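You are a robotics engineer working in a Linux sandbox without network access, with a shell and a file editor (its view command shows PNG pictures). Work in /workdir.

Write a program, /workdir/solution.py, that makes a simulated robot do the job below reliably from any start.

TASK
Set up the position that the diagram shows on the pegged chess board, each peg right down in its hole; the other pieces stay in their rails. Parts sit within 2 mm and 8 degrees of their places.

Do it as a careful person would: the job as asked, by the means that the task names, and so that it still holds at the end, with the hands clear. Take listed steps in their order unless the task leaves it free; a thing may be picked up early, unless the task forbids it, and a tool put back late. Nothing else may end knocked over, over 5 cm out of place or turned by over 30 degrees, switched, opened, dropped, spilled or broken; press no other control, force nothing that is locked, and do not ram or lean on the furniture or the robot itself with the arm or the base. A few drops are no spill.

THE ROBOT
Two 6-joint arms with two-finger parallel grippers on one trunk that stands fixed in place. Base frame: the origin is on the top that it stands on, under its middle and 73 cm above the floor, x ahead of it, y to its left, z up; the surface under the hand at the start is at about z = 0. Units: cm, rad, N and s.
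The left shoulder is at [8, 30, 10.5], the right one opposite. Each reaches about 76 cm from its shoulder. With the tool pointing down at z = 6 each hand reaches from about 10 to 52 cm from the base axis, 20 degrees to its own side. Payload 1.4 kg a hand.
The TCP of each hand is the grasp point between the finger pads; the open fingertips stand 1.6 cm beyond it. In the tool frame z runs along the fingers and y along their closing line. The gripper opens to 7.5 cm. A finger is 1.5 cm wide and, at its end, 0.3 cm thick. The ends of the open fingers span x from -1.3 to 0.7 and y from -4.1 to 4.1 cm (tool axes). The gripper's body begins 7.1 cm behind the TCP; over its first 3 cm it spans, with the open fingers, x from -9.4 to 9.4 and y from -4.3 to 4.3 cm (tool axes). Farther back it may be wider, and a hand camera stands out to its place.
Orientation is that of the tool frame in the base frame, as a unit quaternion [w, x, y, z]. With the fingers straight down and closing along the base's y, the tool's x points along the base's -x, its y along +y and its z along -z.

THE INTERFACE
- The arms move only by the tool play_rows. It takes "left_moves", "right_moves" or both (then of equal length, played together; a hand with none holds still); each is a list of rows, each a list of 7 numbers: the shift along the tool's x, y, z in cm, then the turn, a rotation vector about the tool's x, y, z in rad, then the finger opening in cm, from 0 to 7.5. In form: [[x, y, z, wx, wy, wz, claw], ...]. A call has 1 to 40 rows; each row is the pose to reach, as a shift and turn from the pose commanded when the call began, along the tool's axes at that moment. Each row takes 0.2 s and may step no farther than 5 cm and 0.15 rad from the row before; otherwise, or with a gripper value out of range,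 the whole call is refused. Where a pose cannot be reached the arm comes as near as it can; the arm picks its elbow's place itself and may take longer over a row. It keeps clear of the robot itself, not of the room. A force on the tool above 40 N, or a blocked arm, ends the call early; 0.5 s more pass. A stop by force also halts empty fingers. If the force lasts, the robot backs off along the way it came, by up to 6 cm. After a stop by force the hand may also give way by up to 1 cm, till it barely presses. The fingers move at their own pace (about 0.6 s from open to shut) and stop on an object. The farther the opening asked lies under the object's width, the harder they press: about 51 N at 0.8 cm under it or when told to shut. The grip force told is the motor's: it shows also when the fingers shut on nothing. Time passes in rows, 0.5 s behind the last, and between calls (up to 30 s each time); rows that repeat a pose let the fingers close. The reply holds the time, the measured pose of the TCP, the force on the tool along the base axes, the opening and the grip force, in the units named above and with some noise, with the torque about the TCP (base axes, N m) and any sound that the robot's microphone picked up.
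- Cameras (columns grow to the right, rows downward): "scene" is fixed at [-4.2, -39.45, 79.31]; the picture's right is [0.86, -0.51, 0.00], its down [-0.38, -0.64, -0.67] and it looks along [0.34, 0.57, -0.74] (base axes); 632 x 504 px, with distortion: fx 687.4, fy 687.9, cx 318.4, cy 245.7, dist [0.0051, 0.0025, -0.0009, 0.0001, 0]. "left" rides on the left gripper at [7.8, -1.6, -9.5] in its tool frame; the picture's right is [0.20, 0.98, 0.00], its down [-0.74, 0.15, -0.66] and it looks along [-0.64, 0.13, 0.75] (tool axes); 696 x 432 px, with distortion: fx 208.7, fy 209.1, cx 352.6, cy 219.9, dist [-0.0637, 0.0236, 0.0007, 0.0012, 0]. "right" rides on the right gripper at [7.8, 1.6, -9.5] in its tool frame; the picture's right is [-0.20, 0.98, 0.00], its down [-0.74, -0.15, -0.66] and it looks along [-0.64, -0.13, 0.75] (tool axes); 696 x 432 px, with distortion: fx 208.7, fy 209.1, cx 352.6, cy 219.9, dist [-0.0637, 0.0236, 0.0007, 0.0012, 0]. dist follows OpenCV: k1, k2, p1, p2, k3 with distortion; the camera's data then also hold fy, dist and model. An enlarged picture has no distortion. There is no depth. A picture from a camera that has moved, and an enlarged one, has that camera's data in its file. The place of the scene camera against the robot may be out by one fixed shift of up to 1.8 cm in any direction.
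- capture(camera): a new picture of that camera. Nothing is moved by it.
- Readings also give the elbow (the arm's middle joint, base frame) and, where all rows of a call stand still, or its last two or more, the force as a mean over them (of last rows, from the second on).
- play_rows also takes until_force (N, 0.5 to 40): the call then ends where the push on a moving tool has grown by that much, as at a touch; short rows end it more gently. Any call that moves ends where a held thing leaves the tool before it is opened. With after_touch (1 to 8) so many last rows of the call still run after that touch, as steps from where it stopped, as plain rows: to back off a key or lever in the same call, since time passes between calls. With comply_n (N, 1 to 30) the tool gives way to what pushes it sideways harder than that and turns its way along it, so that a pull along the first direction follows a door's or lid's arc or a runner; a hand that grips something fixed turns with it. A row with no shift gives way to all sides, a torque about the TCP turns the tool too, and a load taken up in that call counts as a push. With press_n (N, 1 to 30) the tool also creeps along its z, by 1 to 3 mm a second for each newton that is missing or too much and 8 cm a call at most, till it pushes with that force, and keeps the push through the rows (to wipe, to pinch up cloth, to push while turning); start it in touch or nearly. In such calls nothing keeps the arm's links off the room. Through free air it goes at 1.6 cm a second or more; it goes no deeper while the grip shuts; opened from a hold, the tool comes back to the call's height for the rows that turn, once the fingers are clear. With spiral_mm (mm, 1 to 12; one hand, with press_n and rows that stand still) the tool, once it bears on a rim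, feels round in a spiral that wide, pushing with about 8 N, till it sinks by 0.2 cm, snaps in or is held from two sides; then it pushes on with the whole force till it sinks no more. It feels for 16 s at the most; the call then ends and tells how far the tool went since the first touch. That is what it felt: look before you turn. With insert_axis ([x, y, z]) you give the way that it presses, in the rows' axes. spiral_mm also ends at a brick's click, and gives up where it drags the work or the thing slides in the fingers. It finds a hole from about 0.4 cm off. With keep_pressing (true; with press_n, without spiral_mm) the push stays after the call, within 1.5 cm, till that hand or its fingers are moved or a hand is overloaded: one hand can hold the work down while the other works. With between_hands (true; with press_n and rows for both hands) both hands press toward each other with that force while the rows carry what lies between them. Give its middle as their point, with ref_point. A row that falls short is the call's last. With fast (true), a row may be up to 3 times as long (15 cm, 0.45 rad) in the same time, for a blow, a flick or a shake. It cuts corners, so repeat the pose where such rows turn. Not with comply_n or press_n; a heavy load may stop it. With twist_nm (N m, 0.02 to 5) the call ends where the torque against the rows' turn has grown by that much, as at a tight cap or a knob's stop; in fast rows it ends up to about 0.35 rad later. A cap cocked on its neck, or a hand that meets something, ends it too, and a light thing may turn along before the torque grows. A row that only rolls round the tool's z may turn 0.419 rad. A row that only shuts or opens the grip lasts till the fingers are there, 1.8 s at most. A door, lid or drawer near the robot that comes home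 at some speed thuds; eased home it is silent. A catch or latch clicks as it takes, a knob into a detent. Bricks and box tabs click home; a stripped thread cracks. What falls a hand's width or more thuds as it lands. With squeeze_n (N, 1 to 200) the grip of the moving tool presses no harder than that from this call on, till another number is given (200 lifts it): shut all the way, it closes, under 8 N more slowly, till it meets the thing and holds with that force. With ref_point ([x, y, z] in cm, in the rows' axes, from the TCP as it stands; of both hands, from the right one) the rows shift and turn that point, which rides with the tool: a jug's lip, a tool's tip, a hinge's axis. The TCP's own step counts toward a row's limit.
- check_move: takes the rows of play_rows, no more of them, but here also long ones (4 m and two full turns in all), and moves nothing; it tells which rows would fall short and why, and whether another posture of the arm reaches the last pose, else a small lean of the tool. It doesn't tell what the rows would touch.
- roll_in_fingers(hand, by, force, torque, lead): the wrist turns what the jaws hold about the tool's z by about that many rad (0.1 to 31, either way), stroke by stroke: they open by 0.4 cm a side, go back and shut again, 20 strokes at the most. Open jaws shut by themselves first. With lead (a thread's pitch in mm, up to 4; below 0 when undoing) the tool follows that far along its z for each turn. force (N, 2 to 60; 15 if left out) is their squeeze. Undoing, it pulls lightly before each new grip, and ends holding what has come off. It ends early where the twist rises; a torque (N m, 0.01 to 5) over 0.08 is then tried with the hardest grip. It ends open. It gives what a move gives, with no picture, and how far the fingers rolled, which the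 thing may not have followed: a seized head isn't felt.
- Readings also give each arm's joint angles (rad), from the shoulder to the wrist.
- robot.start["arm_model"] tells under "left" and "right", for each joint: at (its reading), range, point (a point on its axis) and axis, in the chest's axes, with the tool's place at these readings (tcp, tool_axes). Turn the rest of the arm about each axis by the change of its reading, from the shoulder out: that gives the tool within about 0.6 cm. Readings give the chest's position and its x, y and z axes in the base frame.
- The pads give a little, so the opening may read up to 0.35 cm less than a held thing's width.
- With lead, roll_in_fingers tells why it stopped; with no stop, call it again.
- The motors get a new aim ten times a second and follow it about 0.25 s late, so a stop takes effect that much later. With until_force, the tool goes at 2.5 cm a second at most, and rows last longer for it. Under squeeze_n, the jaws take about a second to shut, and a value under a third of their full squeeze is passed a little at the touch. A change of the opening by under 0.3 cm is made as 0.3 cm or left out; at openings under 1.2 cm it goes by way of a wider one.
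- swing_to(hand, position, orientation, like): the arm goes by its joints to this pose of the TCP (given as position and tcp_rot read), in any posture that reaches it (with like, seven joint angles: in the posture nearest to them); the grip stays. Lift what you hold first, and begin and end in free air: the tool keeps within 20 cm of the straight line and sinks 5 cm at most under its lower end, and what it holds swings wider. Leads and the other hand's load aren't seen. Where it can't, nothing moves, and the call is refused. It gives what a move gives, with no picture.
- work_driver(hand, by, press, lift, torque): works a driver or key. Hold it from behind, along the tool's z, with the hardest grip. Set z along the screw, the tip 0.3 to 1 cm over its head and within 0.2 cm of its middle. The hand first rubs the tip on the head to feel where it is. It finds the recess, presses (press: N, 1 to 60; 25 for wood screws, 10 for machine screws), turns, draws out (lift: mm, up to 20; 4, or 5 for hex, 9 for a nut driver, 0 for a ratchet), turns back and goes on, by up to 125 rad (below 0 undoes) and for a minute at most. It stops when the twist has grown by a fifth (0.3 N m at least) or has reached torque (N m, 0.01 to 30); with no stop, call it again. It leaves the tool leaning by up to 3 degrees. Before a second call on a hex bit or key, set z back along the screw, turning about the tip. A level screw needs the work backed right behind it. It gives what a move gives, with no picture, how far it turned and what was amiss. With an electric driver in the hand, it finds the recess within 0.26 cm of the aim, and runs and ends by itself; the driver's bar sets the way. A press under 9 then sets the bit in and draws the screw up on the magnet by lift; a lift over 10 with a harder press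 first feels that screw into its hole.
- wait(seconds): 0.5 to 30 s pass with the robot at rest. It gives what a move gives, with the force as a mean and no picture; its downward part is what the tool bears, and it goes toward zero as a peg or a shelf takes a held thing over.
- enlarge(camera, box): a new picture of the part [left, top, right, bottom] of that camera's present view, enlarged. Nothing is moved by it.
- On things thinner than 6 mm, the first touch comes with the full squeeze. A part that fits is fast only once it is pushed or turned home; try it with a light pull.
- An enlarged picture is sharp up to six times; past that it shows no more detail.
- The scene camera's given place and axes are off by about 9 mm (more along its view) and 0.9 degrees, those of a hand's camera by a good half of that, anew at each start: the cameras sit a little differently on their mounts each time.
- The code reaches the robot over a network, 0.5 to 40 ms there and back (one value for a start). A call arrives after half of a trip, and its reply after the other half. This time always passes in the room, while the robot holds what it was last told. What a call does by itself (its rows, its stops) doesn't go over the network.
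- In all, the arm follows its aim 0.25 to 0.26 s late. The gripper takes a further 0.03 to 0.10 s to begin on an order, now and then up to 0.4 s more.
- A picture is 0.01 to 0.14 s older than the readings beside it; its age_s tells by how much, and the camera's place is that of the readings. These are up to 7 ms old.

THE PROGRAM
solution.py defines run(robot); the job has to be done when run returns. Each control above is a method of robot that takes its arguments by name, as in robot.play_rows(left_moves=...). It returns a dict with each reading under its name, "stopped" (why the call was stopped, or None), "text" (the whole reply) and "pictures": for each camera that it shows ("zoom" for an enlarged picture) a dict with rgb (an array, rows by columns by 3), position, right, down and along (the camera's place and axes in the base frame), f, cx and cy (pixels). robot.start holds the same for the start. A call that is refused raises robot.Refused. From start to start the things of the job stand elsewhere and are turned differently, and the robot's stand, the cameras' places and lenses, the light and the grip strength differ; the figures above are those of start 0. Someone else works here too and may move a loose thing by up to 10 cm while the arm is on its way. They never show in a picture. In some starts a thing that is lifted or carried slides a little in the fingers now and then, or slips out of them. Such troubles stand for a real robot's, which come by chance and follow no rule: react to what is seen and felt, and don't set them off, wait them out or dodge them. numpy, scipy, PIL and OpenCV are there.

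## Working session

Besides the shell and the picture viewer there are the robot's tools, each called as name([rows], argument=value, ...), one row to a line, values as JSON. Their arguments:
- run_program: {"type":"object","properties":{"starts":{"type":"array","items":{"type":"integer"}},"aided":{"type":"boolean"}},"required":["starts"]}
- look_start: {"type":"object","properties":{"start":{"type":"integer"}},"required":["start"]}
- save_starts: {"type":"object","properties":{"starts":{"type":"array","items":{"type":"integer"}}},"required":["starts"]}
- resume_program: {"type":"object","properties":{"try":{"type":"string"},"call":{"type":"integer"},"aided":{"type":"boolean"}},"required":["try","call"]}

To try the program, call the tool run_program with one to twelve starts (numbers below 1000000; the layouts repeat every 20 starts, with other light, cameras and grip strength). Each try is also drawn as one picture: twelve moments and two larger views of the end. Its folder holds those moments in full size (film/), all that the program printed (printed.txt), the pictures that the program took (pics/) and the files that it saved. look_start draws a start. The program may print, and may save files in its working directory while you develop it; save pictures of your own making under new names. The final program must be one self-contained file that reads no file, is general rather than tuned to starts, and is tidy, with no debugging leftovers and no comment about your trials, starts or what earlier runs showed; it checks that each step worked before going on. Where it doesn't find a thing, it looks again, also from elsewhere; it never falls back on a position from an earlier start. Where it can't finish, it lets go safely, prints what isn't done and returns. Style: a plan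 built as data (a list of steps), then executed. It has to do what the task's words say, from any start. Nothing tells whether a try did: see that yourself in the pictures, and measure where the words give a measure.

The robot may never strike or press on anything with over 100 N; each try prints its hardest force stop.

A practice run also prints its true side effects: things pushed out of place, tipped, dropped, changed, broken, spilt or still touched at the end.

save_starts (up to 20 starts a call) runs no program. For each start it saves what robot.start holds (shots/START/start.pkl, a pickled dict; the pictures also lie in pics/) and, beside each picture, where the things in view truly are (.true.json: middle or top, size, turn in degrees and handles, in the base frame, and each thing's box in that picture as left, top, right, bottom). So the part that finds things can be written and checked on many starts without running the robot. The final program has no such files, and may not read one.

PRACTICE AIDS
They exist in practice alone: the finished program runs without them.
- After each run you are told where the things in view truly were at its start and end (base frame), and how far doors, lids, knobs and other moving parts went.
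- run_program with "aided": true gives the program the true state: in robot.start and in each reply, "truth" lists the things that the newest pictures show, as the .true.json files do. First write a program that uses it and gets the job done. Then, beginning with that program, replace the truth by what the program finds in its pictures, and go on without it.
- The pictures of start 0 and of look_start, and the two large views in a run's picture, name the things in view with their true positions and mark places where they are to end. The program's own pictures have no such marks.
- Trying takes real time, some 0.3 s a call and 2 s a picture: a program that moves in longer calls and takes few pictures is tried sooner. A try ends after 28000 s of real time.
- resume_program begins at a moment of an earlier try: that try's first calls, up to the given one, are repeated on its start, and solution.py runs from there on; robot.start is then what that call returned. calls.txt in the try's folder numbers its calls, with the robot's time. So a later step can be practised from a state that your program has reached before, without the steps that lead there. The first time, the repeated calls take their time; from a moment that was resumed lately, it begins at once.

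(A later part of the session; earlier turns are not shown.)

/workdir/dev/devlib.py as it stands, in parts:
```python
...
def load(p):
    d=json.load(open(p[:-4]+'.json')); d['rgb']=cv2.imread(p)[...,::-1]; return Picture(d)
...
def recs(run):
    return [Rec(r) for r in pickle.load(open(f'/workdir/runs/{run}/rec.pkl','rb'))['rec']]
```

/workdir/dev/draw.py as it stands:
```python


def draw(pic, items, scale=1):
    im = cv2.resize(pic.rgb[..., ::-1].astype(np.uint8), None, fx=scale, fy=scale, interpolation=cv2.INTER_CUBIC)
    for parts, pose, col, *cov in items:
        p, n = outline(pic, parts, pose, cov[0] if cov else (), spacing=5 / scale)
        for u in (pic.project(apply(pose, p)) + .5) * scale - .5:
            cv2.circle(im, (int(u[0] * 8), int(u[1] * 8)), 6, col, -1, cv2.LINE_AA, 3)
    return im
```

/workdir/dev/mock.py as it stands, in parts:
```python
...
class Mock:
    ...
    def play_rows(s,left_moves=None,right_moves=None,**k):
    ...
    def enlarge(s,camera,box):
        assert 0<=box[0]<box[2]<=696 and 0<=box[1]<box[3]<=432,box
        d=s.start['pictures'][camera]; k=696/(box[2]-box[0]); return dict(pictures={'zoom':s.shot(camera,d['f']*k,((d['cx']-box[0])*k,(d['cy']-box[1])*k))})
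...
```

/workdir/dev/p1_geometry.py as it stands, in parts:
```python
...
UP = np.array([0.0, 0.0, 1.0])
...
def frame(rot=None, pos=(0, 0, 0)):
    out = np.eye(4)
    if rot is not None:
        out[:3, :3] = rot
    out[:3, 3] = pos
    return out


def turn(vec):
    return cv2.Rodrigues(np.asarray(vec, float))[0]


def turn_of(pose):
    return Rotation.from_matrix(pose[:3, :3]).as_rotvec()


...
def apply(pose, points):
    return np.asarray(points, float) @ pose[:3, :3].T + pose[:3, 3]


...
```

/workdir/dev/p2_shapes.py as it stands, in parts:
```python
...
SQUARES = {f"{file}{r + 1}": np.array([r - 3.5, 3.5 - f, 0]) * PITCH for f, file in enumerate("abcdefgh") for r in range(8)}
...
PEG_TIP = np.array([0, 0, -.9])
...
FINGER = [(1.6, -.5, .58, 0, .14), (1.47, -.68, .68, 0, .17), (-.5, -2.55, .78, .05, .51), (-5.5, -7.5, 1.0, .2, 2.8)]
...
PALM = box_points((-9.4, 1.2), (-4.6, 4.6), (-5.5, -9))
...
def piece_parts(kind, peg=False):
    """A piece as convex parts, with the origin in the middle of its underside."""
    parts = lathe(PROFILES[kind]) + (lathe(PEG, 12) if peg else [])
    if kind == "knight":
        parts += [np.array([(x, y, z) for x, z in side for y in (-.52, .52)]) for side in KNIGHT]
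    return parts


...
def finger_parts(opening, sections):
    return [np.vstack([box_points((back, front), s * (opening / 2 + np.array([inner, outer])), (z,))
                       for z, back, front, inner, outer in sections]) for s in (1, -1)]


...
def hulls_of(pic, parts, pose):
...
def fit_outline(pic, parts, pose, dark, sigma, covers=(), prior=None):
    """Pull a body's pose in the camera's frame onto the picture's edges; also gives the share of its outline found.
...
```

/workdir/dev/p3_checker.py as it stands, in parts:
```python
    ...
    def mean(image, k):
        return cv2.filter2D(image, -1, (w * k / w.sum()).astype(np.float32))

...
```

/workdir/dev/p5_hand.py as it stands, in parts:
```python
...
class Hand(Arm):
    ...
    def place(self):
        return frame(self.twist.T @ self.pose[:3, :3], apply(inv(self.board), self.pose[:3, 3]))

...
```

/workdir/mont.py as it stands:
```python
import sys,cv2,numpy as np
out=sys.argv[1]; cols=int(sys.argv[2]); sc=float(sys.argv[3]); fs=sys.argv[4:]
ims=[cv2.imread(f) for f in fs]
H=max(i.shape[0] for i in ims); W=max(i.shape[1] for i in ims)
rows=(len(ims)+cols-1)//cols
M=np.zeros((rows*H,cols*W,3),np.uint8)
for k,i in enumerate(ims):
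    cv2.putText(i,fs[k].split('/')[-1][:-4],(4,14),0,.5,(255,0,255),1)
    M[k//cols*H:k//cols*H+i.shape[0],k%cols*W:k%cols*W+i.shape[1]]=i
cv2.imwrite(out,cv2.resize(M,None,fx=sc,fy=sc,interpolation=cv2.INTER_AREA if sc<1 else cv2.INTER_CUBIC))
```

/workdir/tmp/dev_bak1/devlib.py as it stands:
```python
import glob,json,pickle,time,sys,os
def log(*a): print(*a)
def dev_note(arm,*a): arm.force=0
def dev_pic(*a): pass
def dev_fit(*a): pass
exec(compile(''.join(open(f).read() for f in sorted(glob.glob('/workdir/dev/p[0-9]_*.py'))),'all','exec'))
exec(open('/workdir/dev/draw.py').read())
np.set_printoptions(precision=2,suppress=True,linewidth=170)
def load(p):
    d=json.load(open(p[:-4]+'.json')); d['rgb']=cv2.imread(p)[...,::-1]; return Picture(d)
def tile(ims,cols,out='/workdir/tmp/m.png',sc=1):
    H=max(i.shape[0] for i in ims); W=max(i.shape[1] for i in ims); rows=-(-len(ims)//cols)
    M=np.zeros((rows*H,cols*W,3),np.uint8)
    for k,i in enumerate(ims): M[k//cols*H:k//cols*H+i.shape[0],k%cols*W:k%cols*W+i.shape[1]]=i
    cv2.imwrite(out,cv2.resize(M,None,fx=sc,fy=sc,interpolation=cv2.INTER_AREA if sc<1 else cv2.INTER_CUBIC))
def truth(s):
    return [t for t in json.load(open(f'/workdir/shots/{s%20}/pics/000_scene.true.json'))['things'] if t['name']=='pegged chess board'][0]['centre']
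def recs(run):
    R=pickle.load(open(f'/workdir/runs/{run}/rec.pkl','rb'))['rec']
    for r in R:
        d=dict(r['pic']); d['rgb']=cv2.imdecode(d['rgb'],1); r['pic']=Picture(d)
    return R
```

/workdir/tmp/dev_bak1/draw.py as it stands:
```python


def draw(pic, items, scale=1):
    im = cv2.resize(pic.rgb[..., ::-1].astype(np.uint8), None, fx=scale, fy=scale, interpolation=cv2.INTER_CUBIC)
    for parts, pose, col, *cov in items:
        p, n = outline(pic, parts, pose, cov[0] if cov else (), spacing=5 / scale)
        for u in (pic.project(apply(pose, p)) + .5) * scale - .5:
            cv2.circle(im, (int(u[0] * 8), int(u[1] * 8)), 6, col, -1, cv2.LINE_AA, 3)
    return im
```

```bash
cd /workdir/dev && cat > t38.py <<'E'
exec(open('devlib.py').read())
rows=[]
for run in sorted(os.path.basename(d) for d in glob.glob('/workdir/runs/018_*'))[int(sys.argv[1])::2]:
    rec=[r for r in recs(run)]; groups=[]
    for k,r in enumerate(rec[:-1]):
        if r.f>400 and r['piece']:
            if not groups or groups[-1][0][0]['piece']!=r['piece']: groups.append([])
            groups[-1].append((r,rec[k+1]['held']))
    for g in groups:
        last,hl=g[-1]; P=inv(last['view'])@last['fingers']@hl; seat=min(SQUARES.values(),key=lambda s:norm(s-P[:3,3]))
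        tip_true=apply(inv(last['fingers'])@last['view'],seat+PEG_TIP); held_pick=g[0][0]['held']
        for n,(r,h) in enumerate(g[1:-1]):
            pic,F=r['pic'],r['fingers']; col,kind=r['piece']; place=inv(r['view'])@F
            if (place@h)[2,3]<1.05: continue
            cov=hulls_of(pic,finger_parts(r['width'],FINGER[:3])+finger_parts(r['width'],FINGER[2:])+[PALM],F)
            eye=inv(F)[:3,3]; S=F@frame(turn([0,np.arctan2(-eye[0],-eye[2]),0])); held=inv(S)@F@h
            parts=[apply(held,p) for p in piece_parts(kind,True)]
            pose=S
            for _ in range(3): pose=fit_outline(pic,parts,pose,False,[.03,.1,.03,.4,.1,.4],cov)[0]
            free=inv(F)@pose@held
            fw=place[:3,:3]@[-1,0,0]; fw[2]=0; fw/=norm(fw); R=np.array([fw,np.cross(UP,fw),UP])@place[:3,:3]
            e=[R@(apply(x,PEG_TIP)-tip_true) for x in (held_pick,h,free)]
            lean=np.degrees(np.arccos(-held_pick[2,2])); piv=np.degrees(turn_of(free@inv(held_pick))[1])
            rows.append((run,col[0]+kind,n,lean,piv,*np.concatenate(e)))
pickle.dump(rows,open(f'/workdir/tmp/hd{sys.argv[1]}.pkl','wb'))
E
time (OMP_NUM_THREADS=1 python t38.py 0 & OMP_NUM_THREADS=1 python t38.py 1; wait); python - <<'E'
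import pickle,numpy as np
np.set_printoptions(precision=2,suppress=True,linewidth=170)
R=pickle.load(open('/workdir/tmp/hd0.pkl','rb'))+pickle.load(open('/workdir/tmp/hd1.pkl','rb'))
print('lean piv | pick fwd,side,up | used | free')
for kind in sorted({r[1] for r in R}):
    A=np.array([r[3:] for r in R if r[1]==kind]); print(kind,len(A)); print(' mean',A.mean(0)); print(' std ',A.std(0))
for r in R:
    if abs(r[8])>.17 or abs(r[9])>.15: print(r[0][4:],r[1],r[2],np.array(r[3:]))
E
```

```text
lean piv | pick fwd,side,up | used | free
bbishop 25
 mean [22.43  2.16  0.01 -0.01  0.01 -0.    0.    0.04  0.07 -0.01 -0.05]
 std  [3.12 0.51 0.05 0.06 0.03 0.02 0.01 0.02 0.02 0.01 0.03]
bking 30
 mean [30.17  3.79  0.16 -0.06  0.03  0.02  0.    0.05  0.05  0.    0.02]
 std  [6.   2.95 0.25 0.09 0.04 0.14 0.02 0.03 0.11 0.02 0.03]
bpawn 36
 mean [22.13  1.66  0.03  0.05  0.02  0.    0.04  0.05  0.04  0.03 -0.  ]
 std  [0.31 1.56 0.08 0.06 0.05 0.04 0.02 0.02 0.03 0.02 0.02]
wking 34
 mean [23.22 -0.74  0.04 -0.03 -0.05  0.05  0.06  0.    0.02  0.05  0.03]
 std  [3.78 1.81 0.08 0.08 0.03 0.05 0.02 0.03 0.05 0.02 0.04]
wknight 36
 mean [24.72  0.31  0.06 -0.   -0.02 -0.03  0.06  0.06 -0.05  0.06  0.1 ]
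 std  [4.82 1.06 0.07 0.08 0.05 0.07 0.04 0.03 0.07 0.04 0.05]
wpawn 38
 mean [22.03  0.75  0.01  0.    0.01 -0.03  0.05  0.05 -0.04  0.05  0.06]
 std  [0.3  1.78 0.1  0.05 0.03 0.04 0.02 0.02 0.04 0.02 0.03]
wrook 33
 mean [22.12 -0.86  0.1  -0.   -0.03  0.02  0.03  0.04  0.02  0.03  0.08]
 std  [0.37 1.4  0.08 0.06 0.06 0.05 0.02 0.03 0.06 0.02 0.04]
start48 wking 0 [21.82 -0.17  0.17 -0.02 -0.09  0.17  0.08 -0.05  0.17  0.08 -0.05]
start43 bking 0 [35.37  3.68  0.6   0.03 -0.    0.59 -0.04  0.01  0.49 -0.03  0.  ]
start52 wknight 0 [34.53 -0.88 -0.01  0.11  0.02 -0.12  0.17  0.09 -0.13  0.17  0.13]
start52 wknight 1 [34.53  0.33 -0.01  0.11  0.02 -0.13  0.16  0.08 -0.15  0.16  0.11]
start52 wknight 4 [34.53  1.16 -0.01  0.11  0.02 -0.2   0.14  0.07 -0.16  0.15  0.09]
start55 bking 0 [34.7   3.64  0.45 -0.19 -0.03  0.4  -0.06 -0.06  0.29 -0.04 -0.06]
start55 bking 4 [34.7   7.48  0.44 -0.2   0.04 -0.18 -0.01  0.03 -0.02 -0.03  0.02]
real	0m10.920s
user	0m20.864s
sys	0m0.821s
```

```bash
cd /workdir && cat > solution.py <<'E'
import numpy as np
def run(robot):
    def zoom(side):
        p=robot.start['pictures']['scene']; d=np.array(robot.start[side+'_position'])+[0,0,8]-p['position']
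        u=p['cx']+p['f']*d@p['right']/(d@p['along']); v=p['cy']+p['f']*d@p['down']/(d@p['along'])
        robot.enlarge(camera='scene',box=[int(u-110),int(v-88),int(u+110),int(v+88)])
    zoom('right')
    robot.play_rows(right_moves=[[0,0,0,0,0,.14*k,3.4] for k in range(1,9)])
    zoom('right')
    robot.play_rows(right_moves=[[0,0,0,0,0,-.14*k,3.4] for k in range(1,13)])
    zoom('right')
    robot.play_rows(right_moves=[[0,0,0,0,0,-.14*k,3.4] for k in range(1,8)])
    zoom('right')
E
```

```text
(no output)
```

run_program(starts=[0], aided=true)

```text
start 0: the program crashed; ended at 0 s after 1 calls; force stops 0; side effects: none; picture: runs/019_start0/film.png
truly, at the start (base frame, cm): pegged chess board middle [31.7, 10.0, 2.1], turned -90.0 degrees; pegged white rook middle [20.2, 29.1, 4.5], turned -90.0 degrees; pegged white pawn middle [29.4, 29.1, 4.2], turned -90.0 degrees; pegged white king middle [34.0, 31.9, 5.6], turned -90.0 degrees; pegged white knight middle [43.2, 31.8, 4.8], turned -90.0 degrees; pegged black bishop middle [20.2, -11.9, 4.9], turned 90.0 degrees; pegged black king middle [29.4, -11.9, 5.6], turned 90.0 degrees; pegged black pawn middle [38.6, -11.9, 4.2], turned 90.0 degrees; pegged white bishop middle [38.6, 29.1, 4.9], turned -90.0 degrees; peg rail middle [31.7, 30.5, 2.0], turned -90.0 degrees; pegged white queen middle [24.8, 31.9, 5.1], turned -90.0 degrees; pegged black queen middle [43.2, -9.1, 5.1], turned 90.0 degrees; pegged black knight middle [34.0, -9.0, 4.8], turned 90.0 degrees; peg rail middle [31.7, -10.5, 2.0], turned -90.0 degrees; chess project board middle [32.2, 10.0, 0.5], turned -90.0 degrees; pegged black rook middle [24.8, -9.1, 4.5], turned 90.0 degrees
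truly, at the end (base frame, cm): pegged chess board middle [31.7, 10.0, 2.1], turned -90.0 degrees; pegged white rook middle [20.2, 29.1, 4.5], turned -90.0 degrees; pegged white pawn middle [29.4, 29.1, 4.2], turned -90.0 degrees; pegged white king middle [34.0, 31.9, 5.6], turned -90.0 degrees; pegged white knight middle [43.2, 31.8, 4.8], turned -90.0 degrees; pegged black bishop middle [20.2, -11.9, 4.9], turned 90.0 degrees; pegged black king middle [29.4, -11.9, 5.6], turned 90.0 degrees; pegged black pawn middle [38.6, -11.9, 4.2], turned 90.0 degrees; pegged white bishop middle [38.6, 29.1, 4.9], turned -90.0 degrees; peg rail middle [31.7, 30.5, 2.0], turned -90.0 degrees; pegged white queen middle [24.8, 31.9, 5.1], turned -90.0 degrees; pegged black queen middle [43.2, -9.1, 5.1], turned 90.0 degrees; pegged black knight middle [34.0, -9.0, 4.8], turned 90.0 degrees; peg rail middle [31.7, -10.5, 2.0], turned -90.0 degrees; chess project board middle [32.2, 10.0, 0.5], turned -90.0 degrees; pegged black rook middle [24.8, -9.1, 4.5], turned 90.0 degrees
Traceback (most recent call last):
  File "solution.py", line 7, in run
    zoom('right')
    ~~~~^^^^^^^^^
  File "solution.py", line 6, in zoom
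    robot.enlarge(camera='scene',box=[int(u-110),int(v-88),int(u+110),int(v+88)])
    ~~~~~~~~~~~~~^^^^^^^^^^^^^^^^^^^^^^^^^^^^^^^^^^^^^^^^^^^^^^^^^^^^^^^^^^^^^^^^
Refused: 773 is not a number from 0 to 632
```

```bash
cd /workdir && python mont.py /tmp/m.png 2 1 $(ls runs/019_start0/pics/*zoom.png)
```

```text
ls: cannot access 'runs/019_start0/pics/*zoom.png': No such file or directory
Traceback (most recent call last):
  File "/workdir/mont.py", line 4, in <module>
    H=max(i.shape[0] for i in ims); W=max(i.shape[1] for i in ims)
ValueError: max() iterable argument is empty
```

View /tmp/m.png

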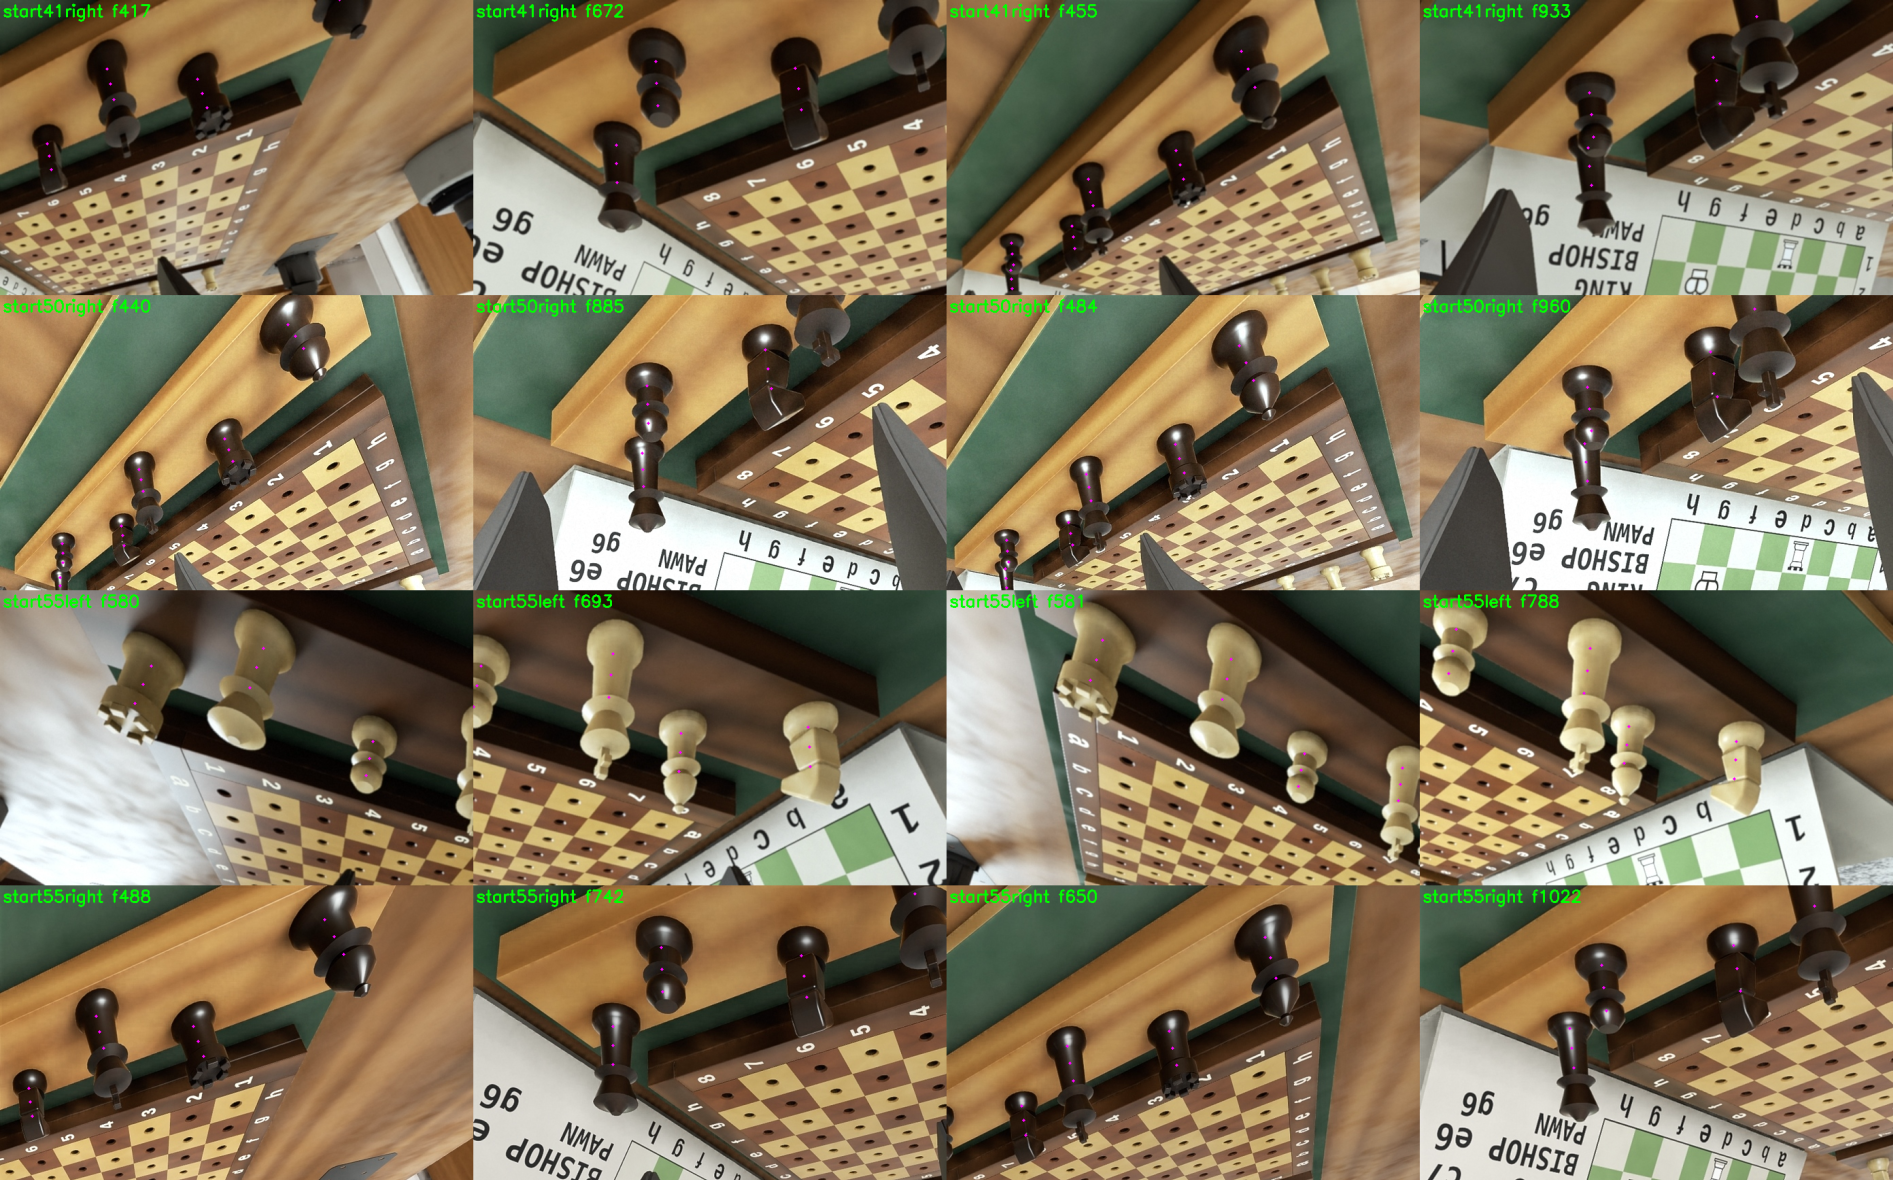

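```bash
cd /workdir/dev && wc -l p*.py && cat build.py && cat p1_geometry.py p2_shapes.py
```

```text
  148 p1_geometry.py
  196 p2_shapes.py
  201 p3_checker.py
  157 p4_arm.py
  165 p5_hand.py
   95 p6_plan.py
  340 p7_job.py
   50 p8_run.py
   20 plot.py
 1372 total
import glob,sys,re
"""build.py dev|final [extra files replacing the job]"""
mode=sys.argv[1]; parts=sorted(glob.glob('/workdir/dev/p[0-9]_*.py'))
parts+=sys.argv[2:]
src=[open(p).read() for p in parts]
if mode=='dev': src.insert(1,'\n\n'+open('/workdir/dev/dev_head.py').read())
s=''.join(src)
if mode=='final': s=''.join(l for l in s.splitlines(True) if not l.rstrip().endswith('#D'))
compile(s,'s','exec'); open('/workdir/solution.py','w').write(s); print(len(s.splitlines()),'lines')
"""Set up the position of the diagram card on the pegged chess board.

The hand cameras do the measuring: the checker pattern gives a hand's true pose over the board, and the outlines
of the fingers and pieces tell where these are. Lengths are in cm. The board's frame has its origin in the middle
of the playing surface, x toward the eighth rank, y toward the a-file and z up.
"""
from collections import namedtuple
from dataclasses import dataclass
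from functools import cache, cached_property
from itertools import product

import cv2
import numpy as np
from numpy.linalg import inv, norm
from scipy.ndimage import maximum_filter
from scipy.optimize import least_squares
from scipy.spatial.distance import cdist
from scipy.spatial.transform import Rotation

UP = np.array([0.0, 0.0, 1.0])
BEARINGS = 16
PADDING = 130


class Trouble(Exception):
    """A step did not work."""


# ---------------------------------------------------------------- geometry

def frame(rot=None, pos=(0, 0, 0)):
    out = np.eye(4)
    if rot is not None:
        out[:3, :3] = rot
    out[:3, 3] = pos
    return out


def turn(vec):
    return cv2.Rodrigues(np.asarray(vec, float))[0]


def turn_of(pose):
    return Rotation.from_matrix(pose[:3, :3]).as_rotvec()


def yaw_of(pose):
    return np.arctan2(pose[1, 0], pose[0, 0])


def apply(pose, points):
    return np.asarray(points, float) @ pose[:3, :3].T + pose[:3, 3]


def nudged(pose, motion):
    """The pose after three turns and three shifts in its own frame."""
    return pose @ frame(turn(motion[:3]), motion[3:])


def raised(pose, height):
    return frame(None, UP * height) @ pose


def between(a, b, step, angle=0.1):
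    """Poses from a (left out) to b, at most a step and an angle apart."""
    shift, spin = b[:3, 3] - a[:3, 3], turn_of(inv(a) @ b)
    n = int(np.ceil(max(norm(shift) / step, norm(spin) / angle, 1)))
    return [frame(a[:3, :3] @ turn(spin * t), a[:3, 3] + shift * t) for t in np.arange(1, n + 1) / n]


def tool_rot(heading, lean):
    """Fingers down and leaning forward by `lean` degrees, toward `heading` degrees."""
    return turn(UP * np.radians(heading)) @ turn([0, -np.radians(lean), 0]) @ np.diag([-1.0, 1.0, -1.0])


def plane_grid(xs, ys):
    x, y = np.meshgrid(xs, ys, indexing="ij")
    return np.stack([x, y, np.zeros_like(x)], -1)


def box_points(*spans):
    return np.array(list(product(*spans)), float)


class Picture:
    """One picture with its lens. Points are given in the camera's frame."""

    def __init__(self, data):
        self.rgb = np.asarray(data["rgb"], np.float32)
        self.grey = np.ascontiguousarray(self.rgb[..., :2].mean(-1))
        self.size = np.array(self.rgb.shape[1::-1])
        axes = np.column_stack([data["right"], data["down"], data["along"]])
        self.pose = frame(Rotation.from_matrix(axes).as_matrix(), data["position"])
        self.f = np.array([data["f"], data.get("fy", data["f"])], float)
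        self.c = np.array([data["cx"], data["cy"]], float)
        self.dist = np.array(data.get("dist", np.zeros(5)), float)
        self.likeness = {}

    def project(self, points):
        z = np.maximum(points[..., 2], 1e-3)
        x, y = np.clip(points[..., 0] / z, -3, 3), np.clip(points[..., 1] / z, -3, 3)
        k1, k2, p1, p2, k3 = self.dist
        r2 = x * x + y * y
        gain = 1 + r2 * (k1 + r2 * (k2 + r2 * k3))
        u = x * gain + 2 * p1 * x * y + p2 * (r2 + 2 * x * x)
        v = y * gain + p1 * (r2 + 2 * y * y) + 2 * p2 * x * y
        return np.stack([u, v], -1) * self.f + self.c

    def shows(self, pixels, border=4):
        return ((pixels > border) & (pixels < self.size - 1 - border)).all(-1)

    def sample(self, points, image):
        """Values of the image at a 2-D array of points; NaN outside it."""
        uv = self.project(points).astype(np.float32)
        return cv2.remap(image, uv[..., 0], uv[..., 1], cv2.INTER_LINEAR,
                         borderMode=cv2.BORDER_CONSTANT, borderValue=(np.nan,) * 3)

    @cached_property
    def slopes(self):
        """The change of each colour from pixel to pixel, as a share of its level around there."""
        light = (self.rgb / 255) ** 1.6
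        soft, level = cv2.GaussianBlur(light, (0, 0), 1), cv2.GaussianBlur(light, (0, 0), 5) + .025
        return [cv2.Sobel(soft, -1, *d, ksize=3) / 13 / level for d in ((1, 0), (0, 1))]

    def edges(self, pixels, normals, dark):
        """How strongly the colour steps across an outline, at a 2-D array of pixels."""
        uv = pixels.astype(np.float32)
        gx, gy = (cv2.remap(g, uv[..., 0], uv[..., 1], cv2.INTER_LINEAR) for g in self.slopes)
        return edge_strength(gx * normals[..., :1] + gy * normals[..., 1:], dark)

    def outline_maps(self, dark):
        """For each bearing of an outline's normal, how much each pixel looks like such an outline (padded)."""
        if dark not in self.likeness:
            gx, gy = self.slopes
            full, maps = edge_strength(np.hypot(gx, gy), False), []
            for a in np.arange(BEARINGS) * 2 * np.pi / BEARINGS:
                gain = edge_strength(gx * np.float32(np.cos(a)) + gy * np.float32(np.sin(a)), dark)
                like = gain / (gain + .02) * np.minimum(gain / (full + 1e-6), 1) ** 6
                maps.append(np.pad(cv2.dilate(like, np.ones((3, 3))), PADDING))
            self.likeness[dark] = maps
        return self.likeness[dark]


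def edge_strength(step, dark):
    """A dark body only gives steps toward a brighter outside."""
    if dark:
        step = np.maximum(step, 0)
    return np.sqrt(np.einsum("...i,...i", step, step)) / 1.5


# ---------------------------------------------------------------- the chess set and the gripper

SIDES = {"left": 1, "right": -1}
PITCH = 3.0
BOARD_TOP = 3.3
RAIL_TOP = -0.2
MAT_TOP = -2.4
DIAGRAM_PITCH = 3.2
DARK = .42
SQUARES = {f"{file}{r + 1}": np.array([r - 3.5, 3.5 - f, 0]) * PITCH for f, file in enumerate("abcdefgh") for r in range(8)}
RAILS = {side: {f"{side} rail {k + 1}": np.array([4.6 * k - 11.5, 20.5 * sign - 1.4 * (-1) ** k, RAIL_TOP]) for k in range(6)}
         for side, sign in SIDES.items()}
HOLES = SQUARES | RAILS["left"] | RAILS["right"]
PEG = [(.14, -.9), (.29, -.68), (.3, 0)]
PEG_TIP = np.array([0, 0, -.9])
FOOT = [(1.045, 0), (1.045, .35)]
# Turned profiles as (radius, height).
PROFILES = {
    "pawn": FOOT + [(.61, .88), (.6, 1.65), (.8, 1.77), (.5, 1.98), (.69, 2.3), (.7, 2.68), (.42, 3.08)],
    "rook": FOOT + [(.78, .85), (.72, 2.38), (.92, 2.58), (.92, 3.38), (.85, 3.68)],
    "knight": FOOT + [(.81, .91)],
    "bishop": FOOT + [(.65, .9), (.57, 2.15), (.84, 2.27), (.45, 2.6), (.69, 2.97), (.62, 3.5), (.16, 4.08),
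                      (.24, 4.27), (.1, 4.5)],
    "queen": FOOT + [(.7, .88), (.58, 2.8), (.91, 2.95), (.56, 3.25), (.92, 4.35), (.42, 4.5), (.2, 4.88)],
    "king": FOOT + [(.72, .9), (.6, 3.0), (.94, 3.17), (.58, 3.47), (.86, 4.47), (.3, 4.68), (.18, 4.7), (.18, 5.8)],
}
# Height of the fingertips over a piece's underside.
GRIP_HEIGHT = {"pawn": 1.1, "rook": 1.7, "knight": 1.7, "bishop": 1.3, "queen": 2.3, "king": 2.3}
# The knight's neck and head, seen from the side, as (forward, height).
KNIGHT = [[(-.77, .91), (.68, .91), (.17, 2.72), (-.93, 2.9)],
          [(-.93, 2.9), (-.8, 3.65), (-.3, 4.22), (1.19, 3.06), (1.15, 2.64), (1.05, 2.55)]]
# A finger's cross-sections in the tool's frame: z, back x, front x, inner and outer y.
FINGER = [(1.6, -.5, .58, 0, .14), (1.47, -.68, .68, 0, .17), (-.5, -2.55, .78, .05, .51), (-5.5, -7.5, 1.0, .2, 2.8)]
FINGERTIP = np.array([0, 0, 1.6])
PALM = box_points((-9.4, 1.2), (-4.6, 4.6), (-5.5, -9))


def lathe(profile, sides=24):
    a = np.arange(sides) * 2 * np.pi / sides
    rings = [np.column_stack([r * np.cos(a), r * np.sin(a), np.full(sides, z)]) for r, z in profile]
    return [np.vstack(pair) for pair in zip(rings, rings[1:])]


@cache
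def piece_parts(kind, peg=False):
    """A piece as convex parts, with the origin in the middle of its underside."""
    parts = lathe(PROFILES[kind]) + (lathe(PEG, 12) if peg else [])
    if kind == "knight":
        parts += [np.array([(x, y, z) for x, z in side for y in (-.52, .52)]) for side in KNIGHT]
    return parts


@cache
def piece_balls(kind):
    """A piece as balls that hold it: rows of x, y, z and radius."""
    radii, heights = np.array(PROFILES[kind] + ([(.95, 2), (1.2, 3), (.7, 4.2)] if kind == "knight" else [])).T
    levels = np.linspace(.2, heights[-1] - .3, 8)
    return np.array([(0, 0, z, max(.55, np.interp(z + np.linspace(-.4, .4, 9), heights, radii).max())) for z in levels])


def finger_parts(opening, sections):
    return [np.vstack([box_points((back, front), s * (opening / 2 + np.array([inner, outer])), (z,))
                       for z, back, front, inner, outer in sections]) for s in (1, -1)]


def gripper_points(opening, camera):
    """Points on those parts of the gripper that can meet a piece."""
    table = np.array(FINGER)[::-1].T
    points = [box_points(np.linspace(-9.4, 2, 12), np.linspace(-4.3, 4.3, 9), (-7.1,)),
              camera + box_points(*[(-1.3, 0, 1.3)] * 3)]
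    for z in np.linspace(-5.5, 1.6, 12):
        back, front, _, outer = (np.interp(z, table[0], row) for row in table[1:])
        points.append(box_points(np.linspace(back, front, 5), (-opening / 2 - outer, opening / 2 + outer), (z,)))
    return np.vstack(points)


# ---------------------------------------------------------------- outlines

Hull = namedtuple("Hull", "corners pixels normals lengths")
# support is how much an outline lies on edges, from 0 to 1; evidence is its length in cm times that, beyond chance.
Match = namedtuple("Match", "pose support evidence")
CHANCE, PLAIN = .35, .52
SPACING = 3.0


def hulls_of(pic, parts, pose):
    hulls = []
    for corners in parts:
        uv = pic.project(apply(pose, corners))
        order = cv2.convexHull(uv.astype(np.float32), clockwise=False, returnPoints=False)[:, 0]
        edge = np.roll(uv[order], -1, 0) - uv[order]
        lengths = np.maximum(norm(edge, axis=1), 1e-6)
        hulls.append(Hull(corners[order], uv[order], edge[:, ::-1] * (1, -1) / lengths[:, None], lengths))
    return hulls


def depth_in(hull, pixels):
    """How far pixels lie inside a hull (negative outside)."""
    return ((hull.pixels * hull.normals).sum(1) - pixels @ hull.normals.T).min(-1)


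def in_sight(pic, pixels, covers, spare):
    clear = pic.shows(pixels, spare)
    for cover in covers:
        clear &= depth_in(cover, pixels) < -spare
    return clear


def outline(pic, parts, pose, covers=(), spacing=SPACING):
    """Points of a body's visible outline, in its own frame, and their outward normals in the picture."""
    hulls = hulls_of(pic, parts, pose)
    points, normals = [], []
    for hull in hulls:
        ends = np.cumsum(hull.lengths)
        s = np.arange(spacing / 2, min(ends[-1], 4000), spacing)
        i = np.searchsorted(ends, s)
        t = ((ends[i] - s) / hull.lengths[i])[:, None]
        p = hull.corners[i] * t + np.roll(hull.corners, -1, 0)[i] * (1 - t)
        pixels = pic.project(apply(pose, p))
        keep = in_sight(pic, pixels, covers, 3)
        for other in hulls:
            if other is not hull:
                keep &= depth_in(other, pixels + .3 * hull.normals[i]) < 0
        points.append(p[keep])
        normals.append(hull.normals[i][keep])
    return np.vstack(points), np.vstack(normals)


def search_outline(pic, parts, guesses, dark, reach, covers=()):
    """Guessed poses, each slid across the picture by up to `reach` cm to where it fits best; the best come first."""
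    matches, maps = [Match(guesses[0], 0.0, -np.inf)], pic.outline_maps(dark)
    for pose in guesses:
        points, normals = outline(pic, parts, pose, covers)
        if len(points) < 20:
            continue
        count, few = len(points), np.s_[::max(1, len(points) // 120)]
        points, normals = apply(pose, points[few]), normals[few]
        scale = pic.f[0] / points[:, 2].mean()
        r = min(int(reach * scale), PADDING)
        corners = np.round(pic.project(points)).astype(int) + PADDING - r
        bearings = np.round(np.arctan2(normals[:, 1], normals[:, 0]) * BEARINGS / 2 / np.pi).astype(int)
        support = sum(maps[b][v:v + 2 * r + 1, u:u + 2 * r + 1] for (u, v), b in zip(corners, bearings)) / len(points)
        v, u = np.unravel_index(support.argmax(), support.shape)
        slid = frame(None, np.array([u - r, v - r, 0]) / scale) @ pose
        matches.append(Match(slid, support[v, u], (support[v, u] - CHANCE) * count * SPACING / scale))
    return sorted(matches, key=lambda match: -match.evidence)


def fit_outline(pic, parts, pose, dark, sigma, covers=(), prior=None):
    """Pull a body's pose in the camera's frame onto the picture's edges; also gives the share of its outline found.

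    sigma tells how far the body may be from the prior, for the three turns and three shifts in its own frame.
    Blur makes a bright body look a little wider and a dark one narrower, so that halo is fitted along."""
    prior, stiffness, share = pose if prior is None else prior, np.r_[sigma, .5] ** -2.0, 0.0
    halo = -.1 if dark else .6
    for reach in (6, 4, 3, 2.5, 2.5):
        points, normals = outline(pic, parts, pose, covers)
        if len(points) < 20:
            return pose, 0.0
        pixels = pic.project(apply(pose, points))
        offsets = np.arange(-reach, reach + .1, .25)
        gain = pic.edges(pixels[:, None] + (offsets[:, None] + halo) * normals[:, None], normals[:, None], dark)
        gain = np.where(gain >= maximum_filter(gain, (1, 5)), gain, 0)
        gain[:, [0, -1]] = 0
        at = (gain / (gain + .03) * np.exp(-.5 * (offsets / reach) ** 2)).argmax(1)
        trust, seen = np.clip((gain[np.arange(len(at)), at] - .008) / .025, 0, 1), offsets[at]
        jac = np.column_stack([((pic.project(apply(nudged(pose, d), points)) - pixels) * normals).sum(1) * 1e3
                               for d in np.eye(6) * 1e-3] + [np.ones(len(points))])
        away = inv(prior) @ pose
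        away, step = np.r_[turn_of(away), away[:3, 3], 0], np.zeros(7)
        for _ in range(6):
            w = trust / (1 + (3.5 * (seen - jac @ step) / reach) ** 2) ** 2 / 6
            step = np.linalg.solve(jac.T @ (jac * w[:, None]) + np.diag(stiffness), jac.T @ (w * seen) - stiffness * away)
        pose, share = nudged(pose, step[:6]), float((trust * (abs(seen - jac @ step) < 1.3)).mean())
    return pose, share


def find_outline(pic, parts, guesses, dark, reach, sigma, covers=(), tries=1):
    """The best match after fitting the likeliest of some guessed poses."""
    fits = [fit_outline(pic, parts, match.pose, dark, sigma, covers)[0]
            for match in search_outline(pic, parts, guesses, dark, reach, covers)[:tries]]
    return search_outline(pic, parts, fits, dark, 0, covers)[0]


def likeness(pic, kind, pose, dark):
    """How much the thing at about this pose looks like a piece of this kind, from 0 to 1."""
    guess, support, _ = search_outline(pic, piece_parts(kind), [pose], dark, .35)[0]
    return (support + fit_outline(pic, piece_parts(kind), guess, dark, [.01] * 3 + [.25] * 3)[1]) / 2


def shade_at(pic, view, seat):
    """How bright the piece on a seat is, against the brighter things in the picture."""
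    stem = apply(view, seat + np.linspace(.5, 2.5, 9)[:, None] * UP)
    return np.nanmedian(pic.sample(stem[None], pic.grey)) / np.percentile(pic.grey, 90)
```

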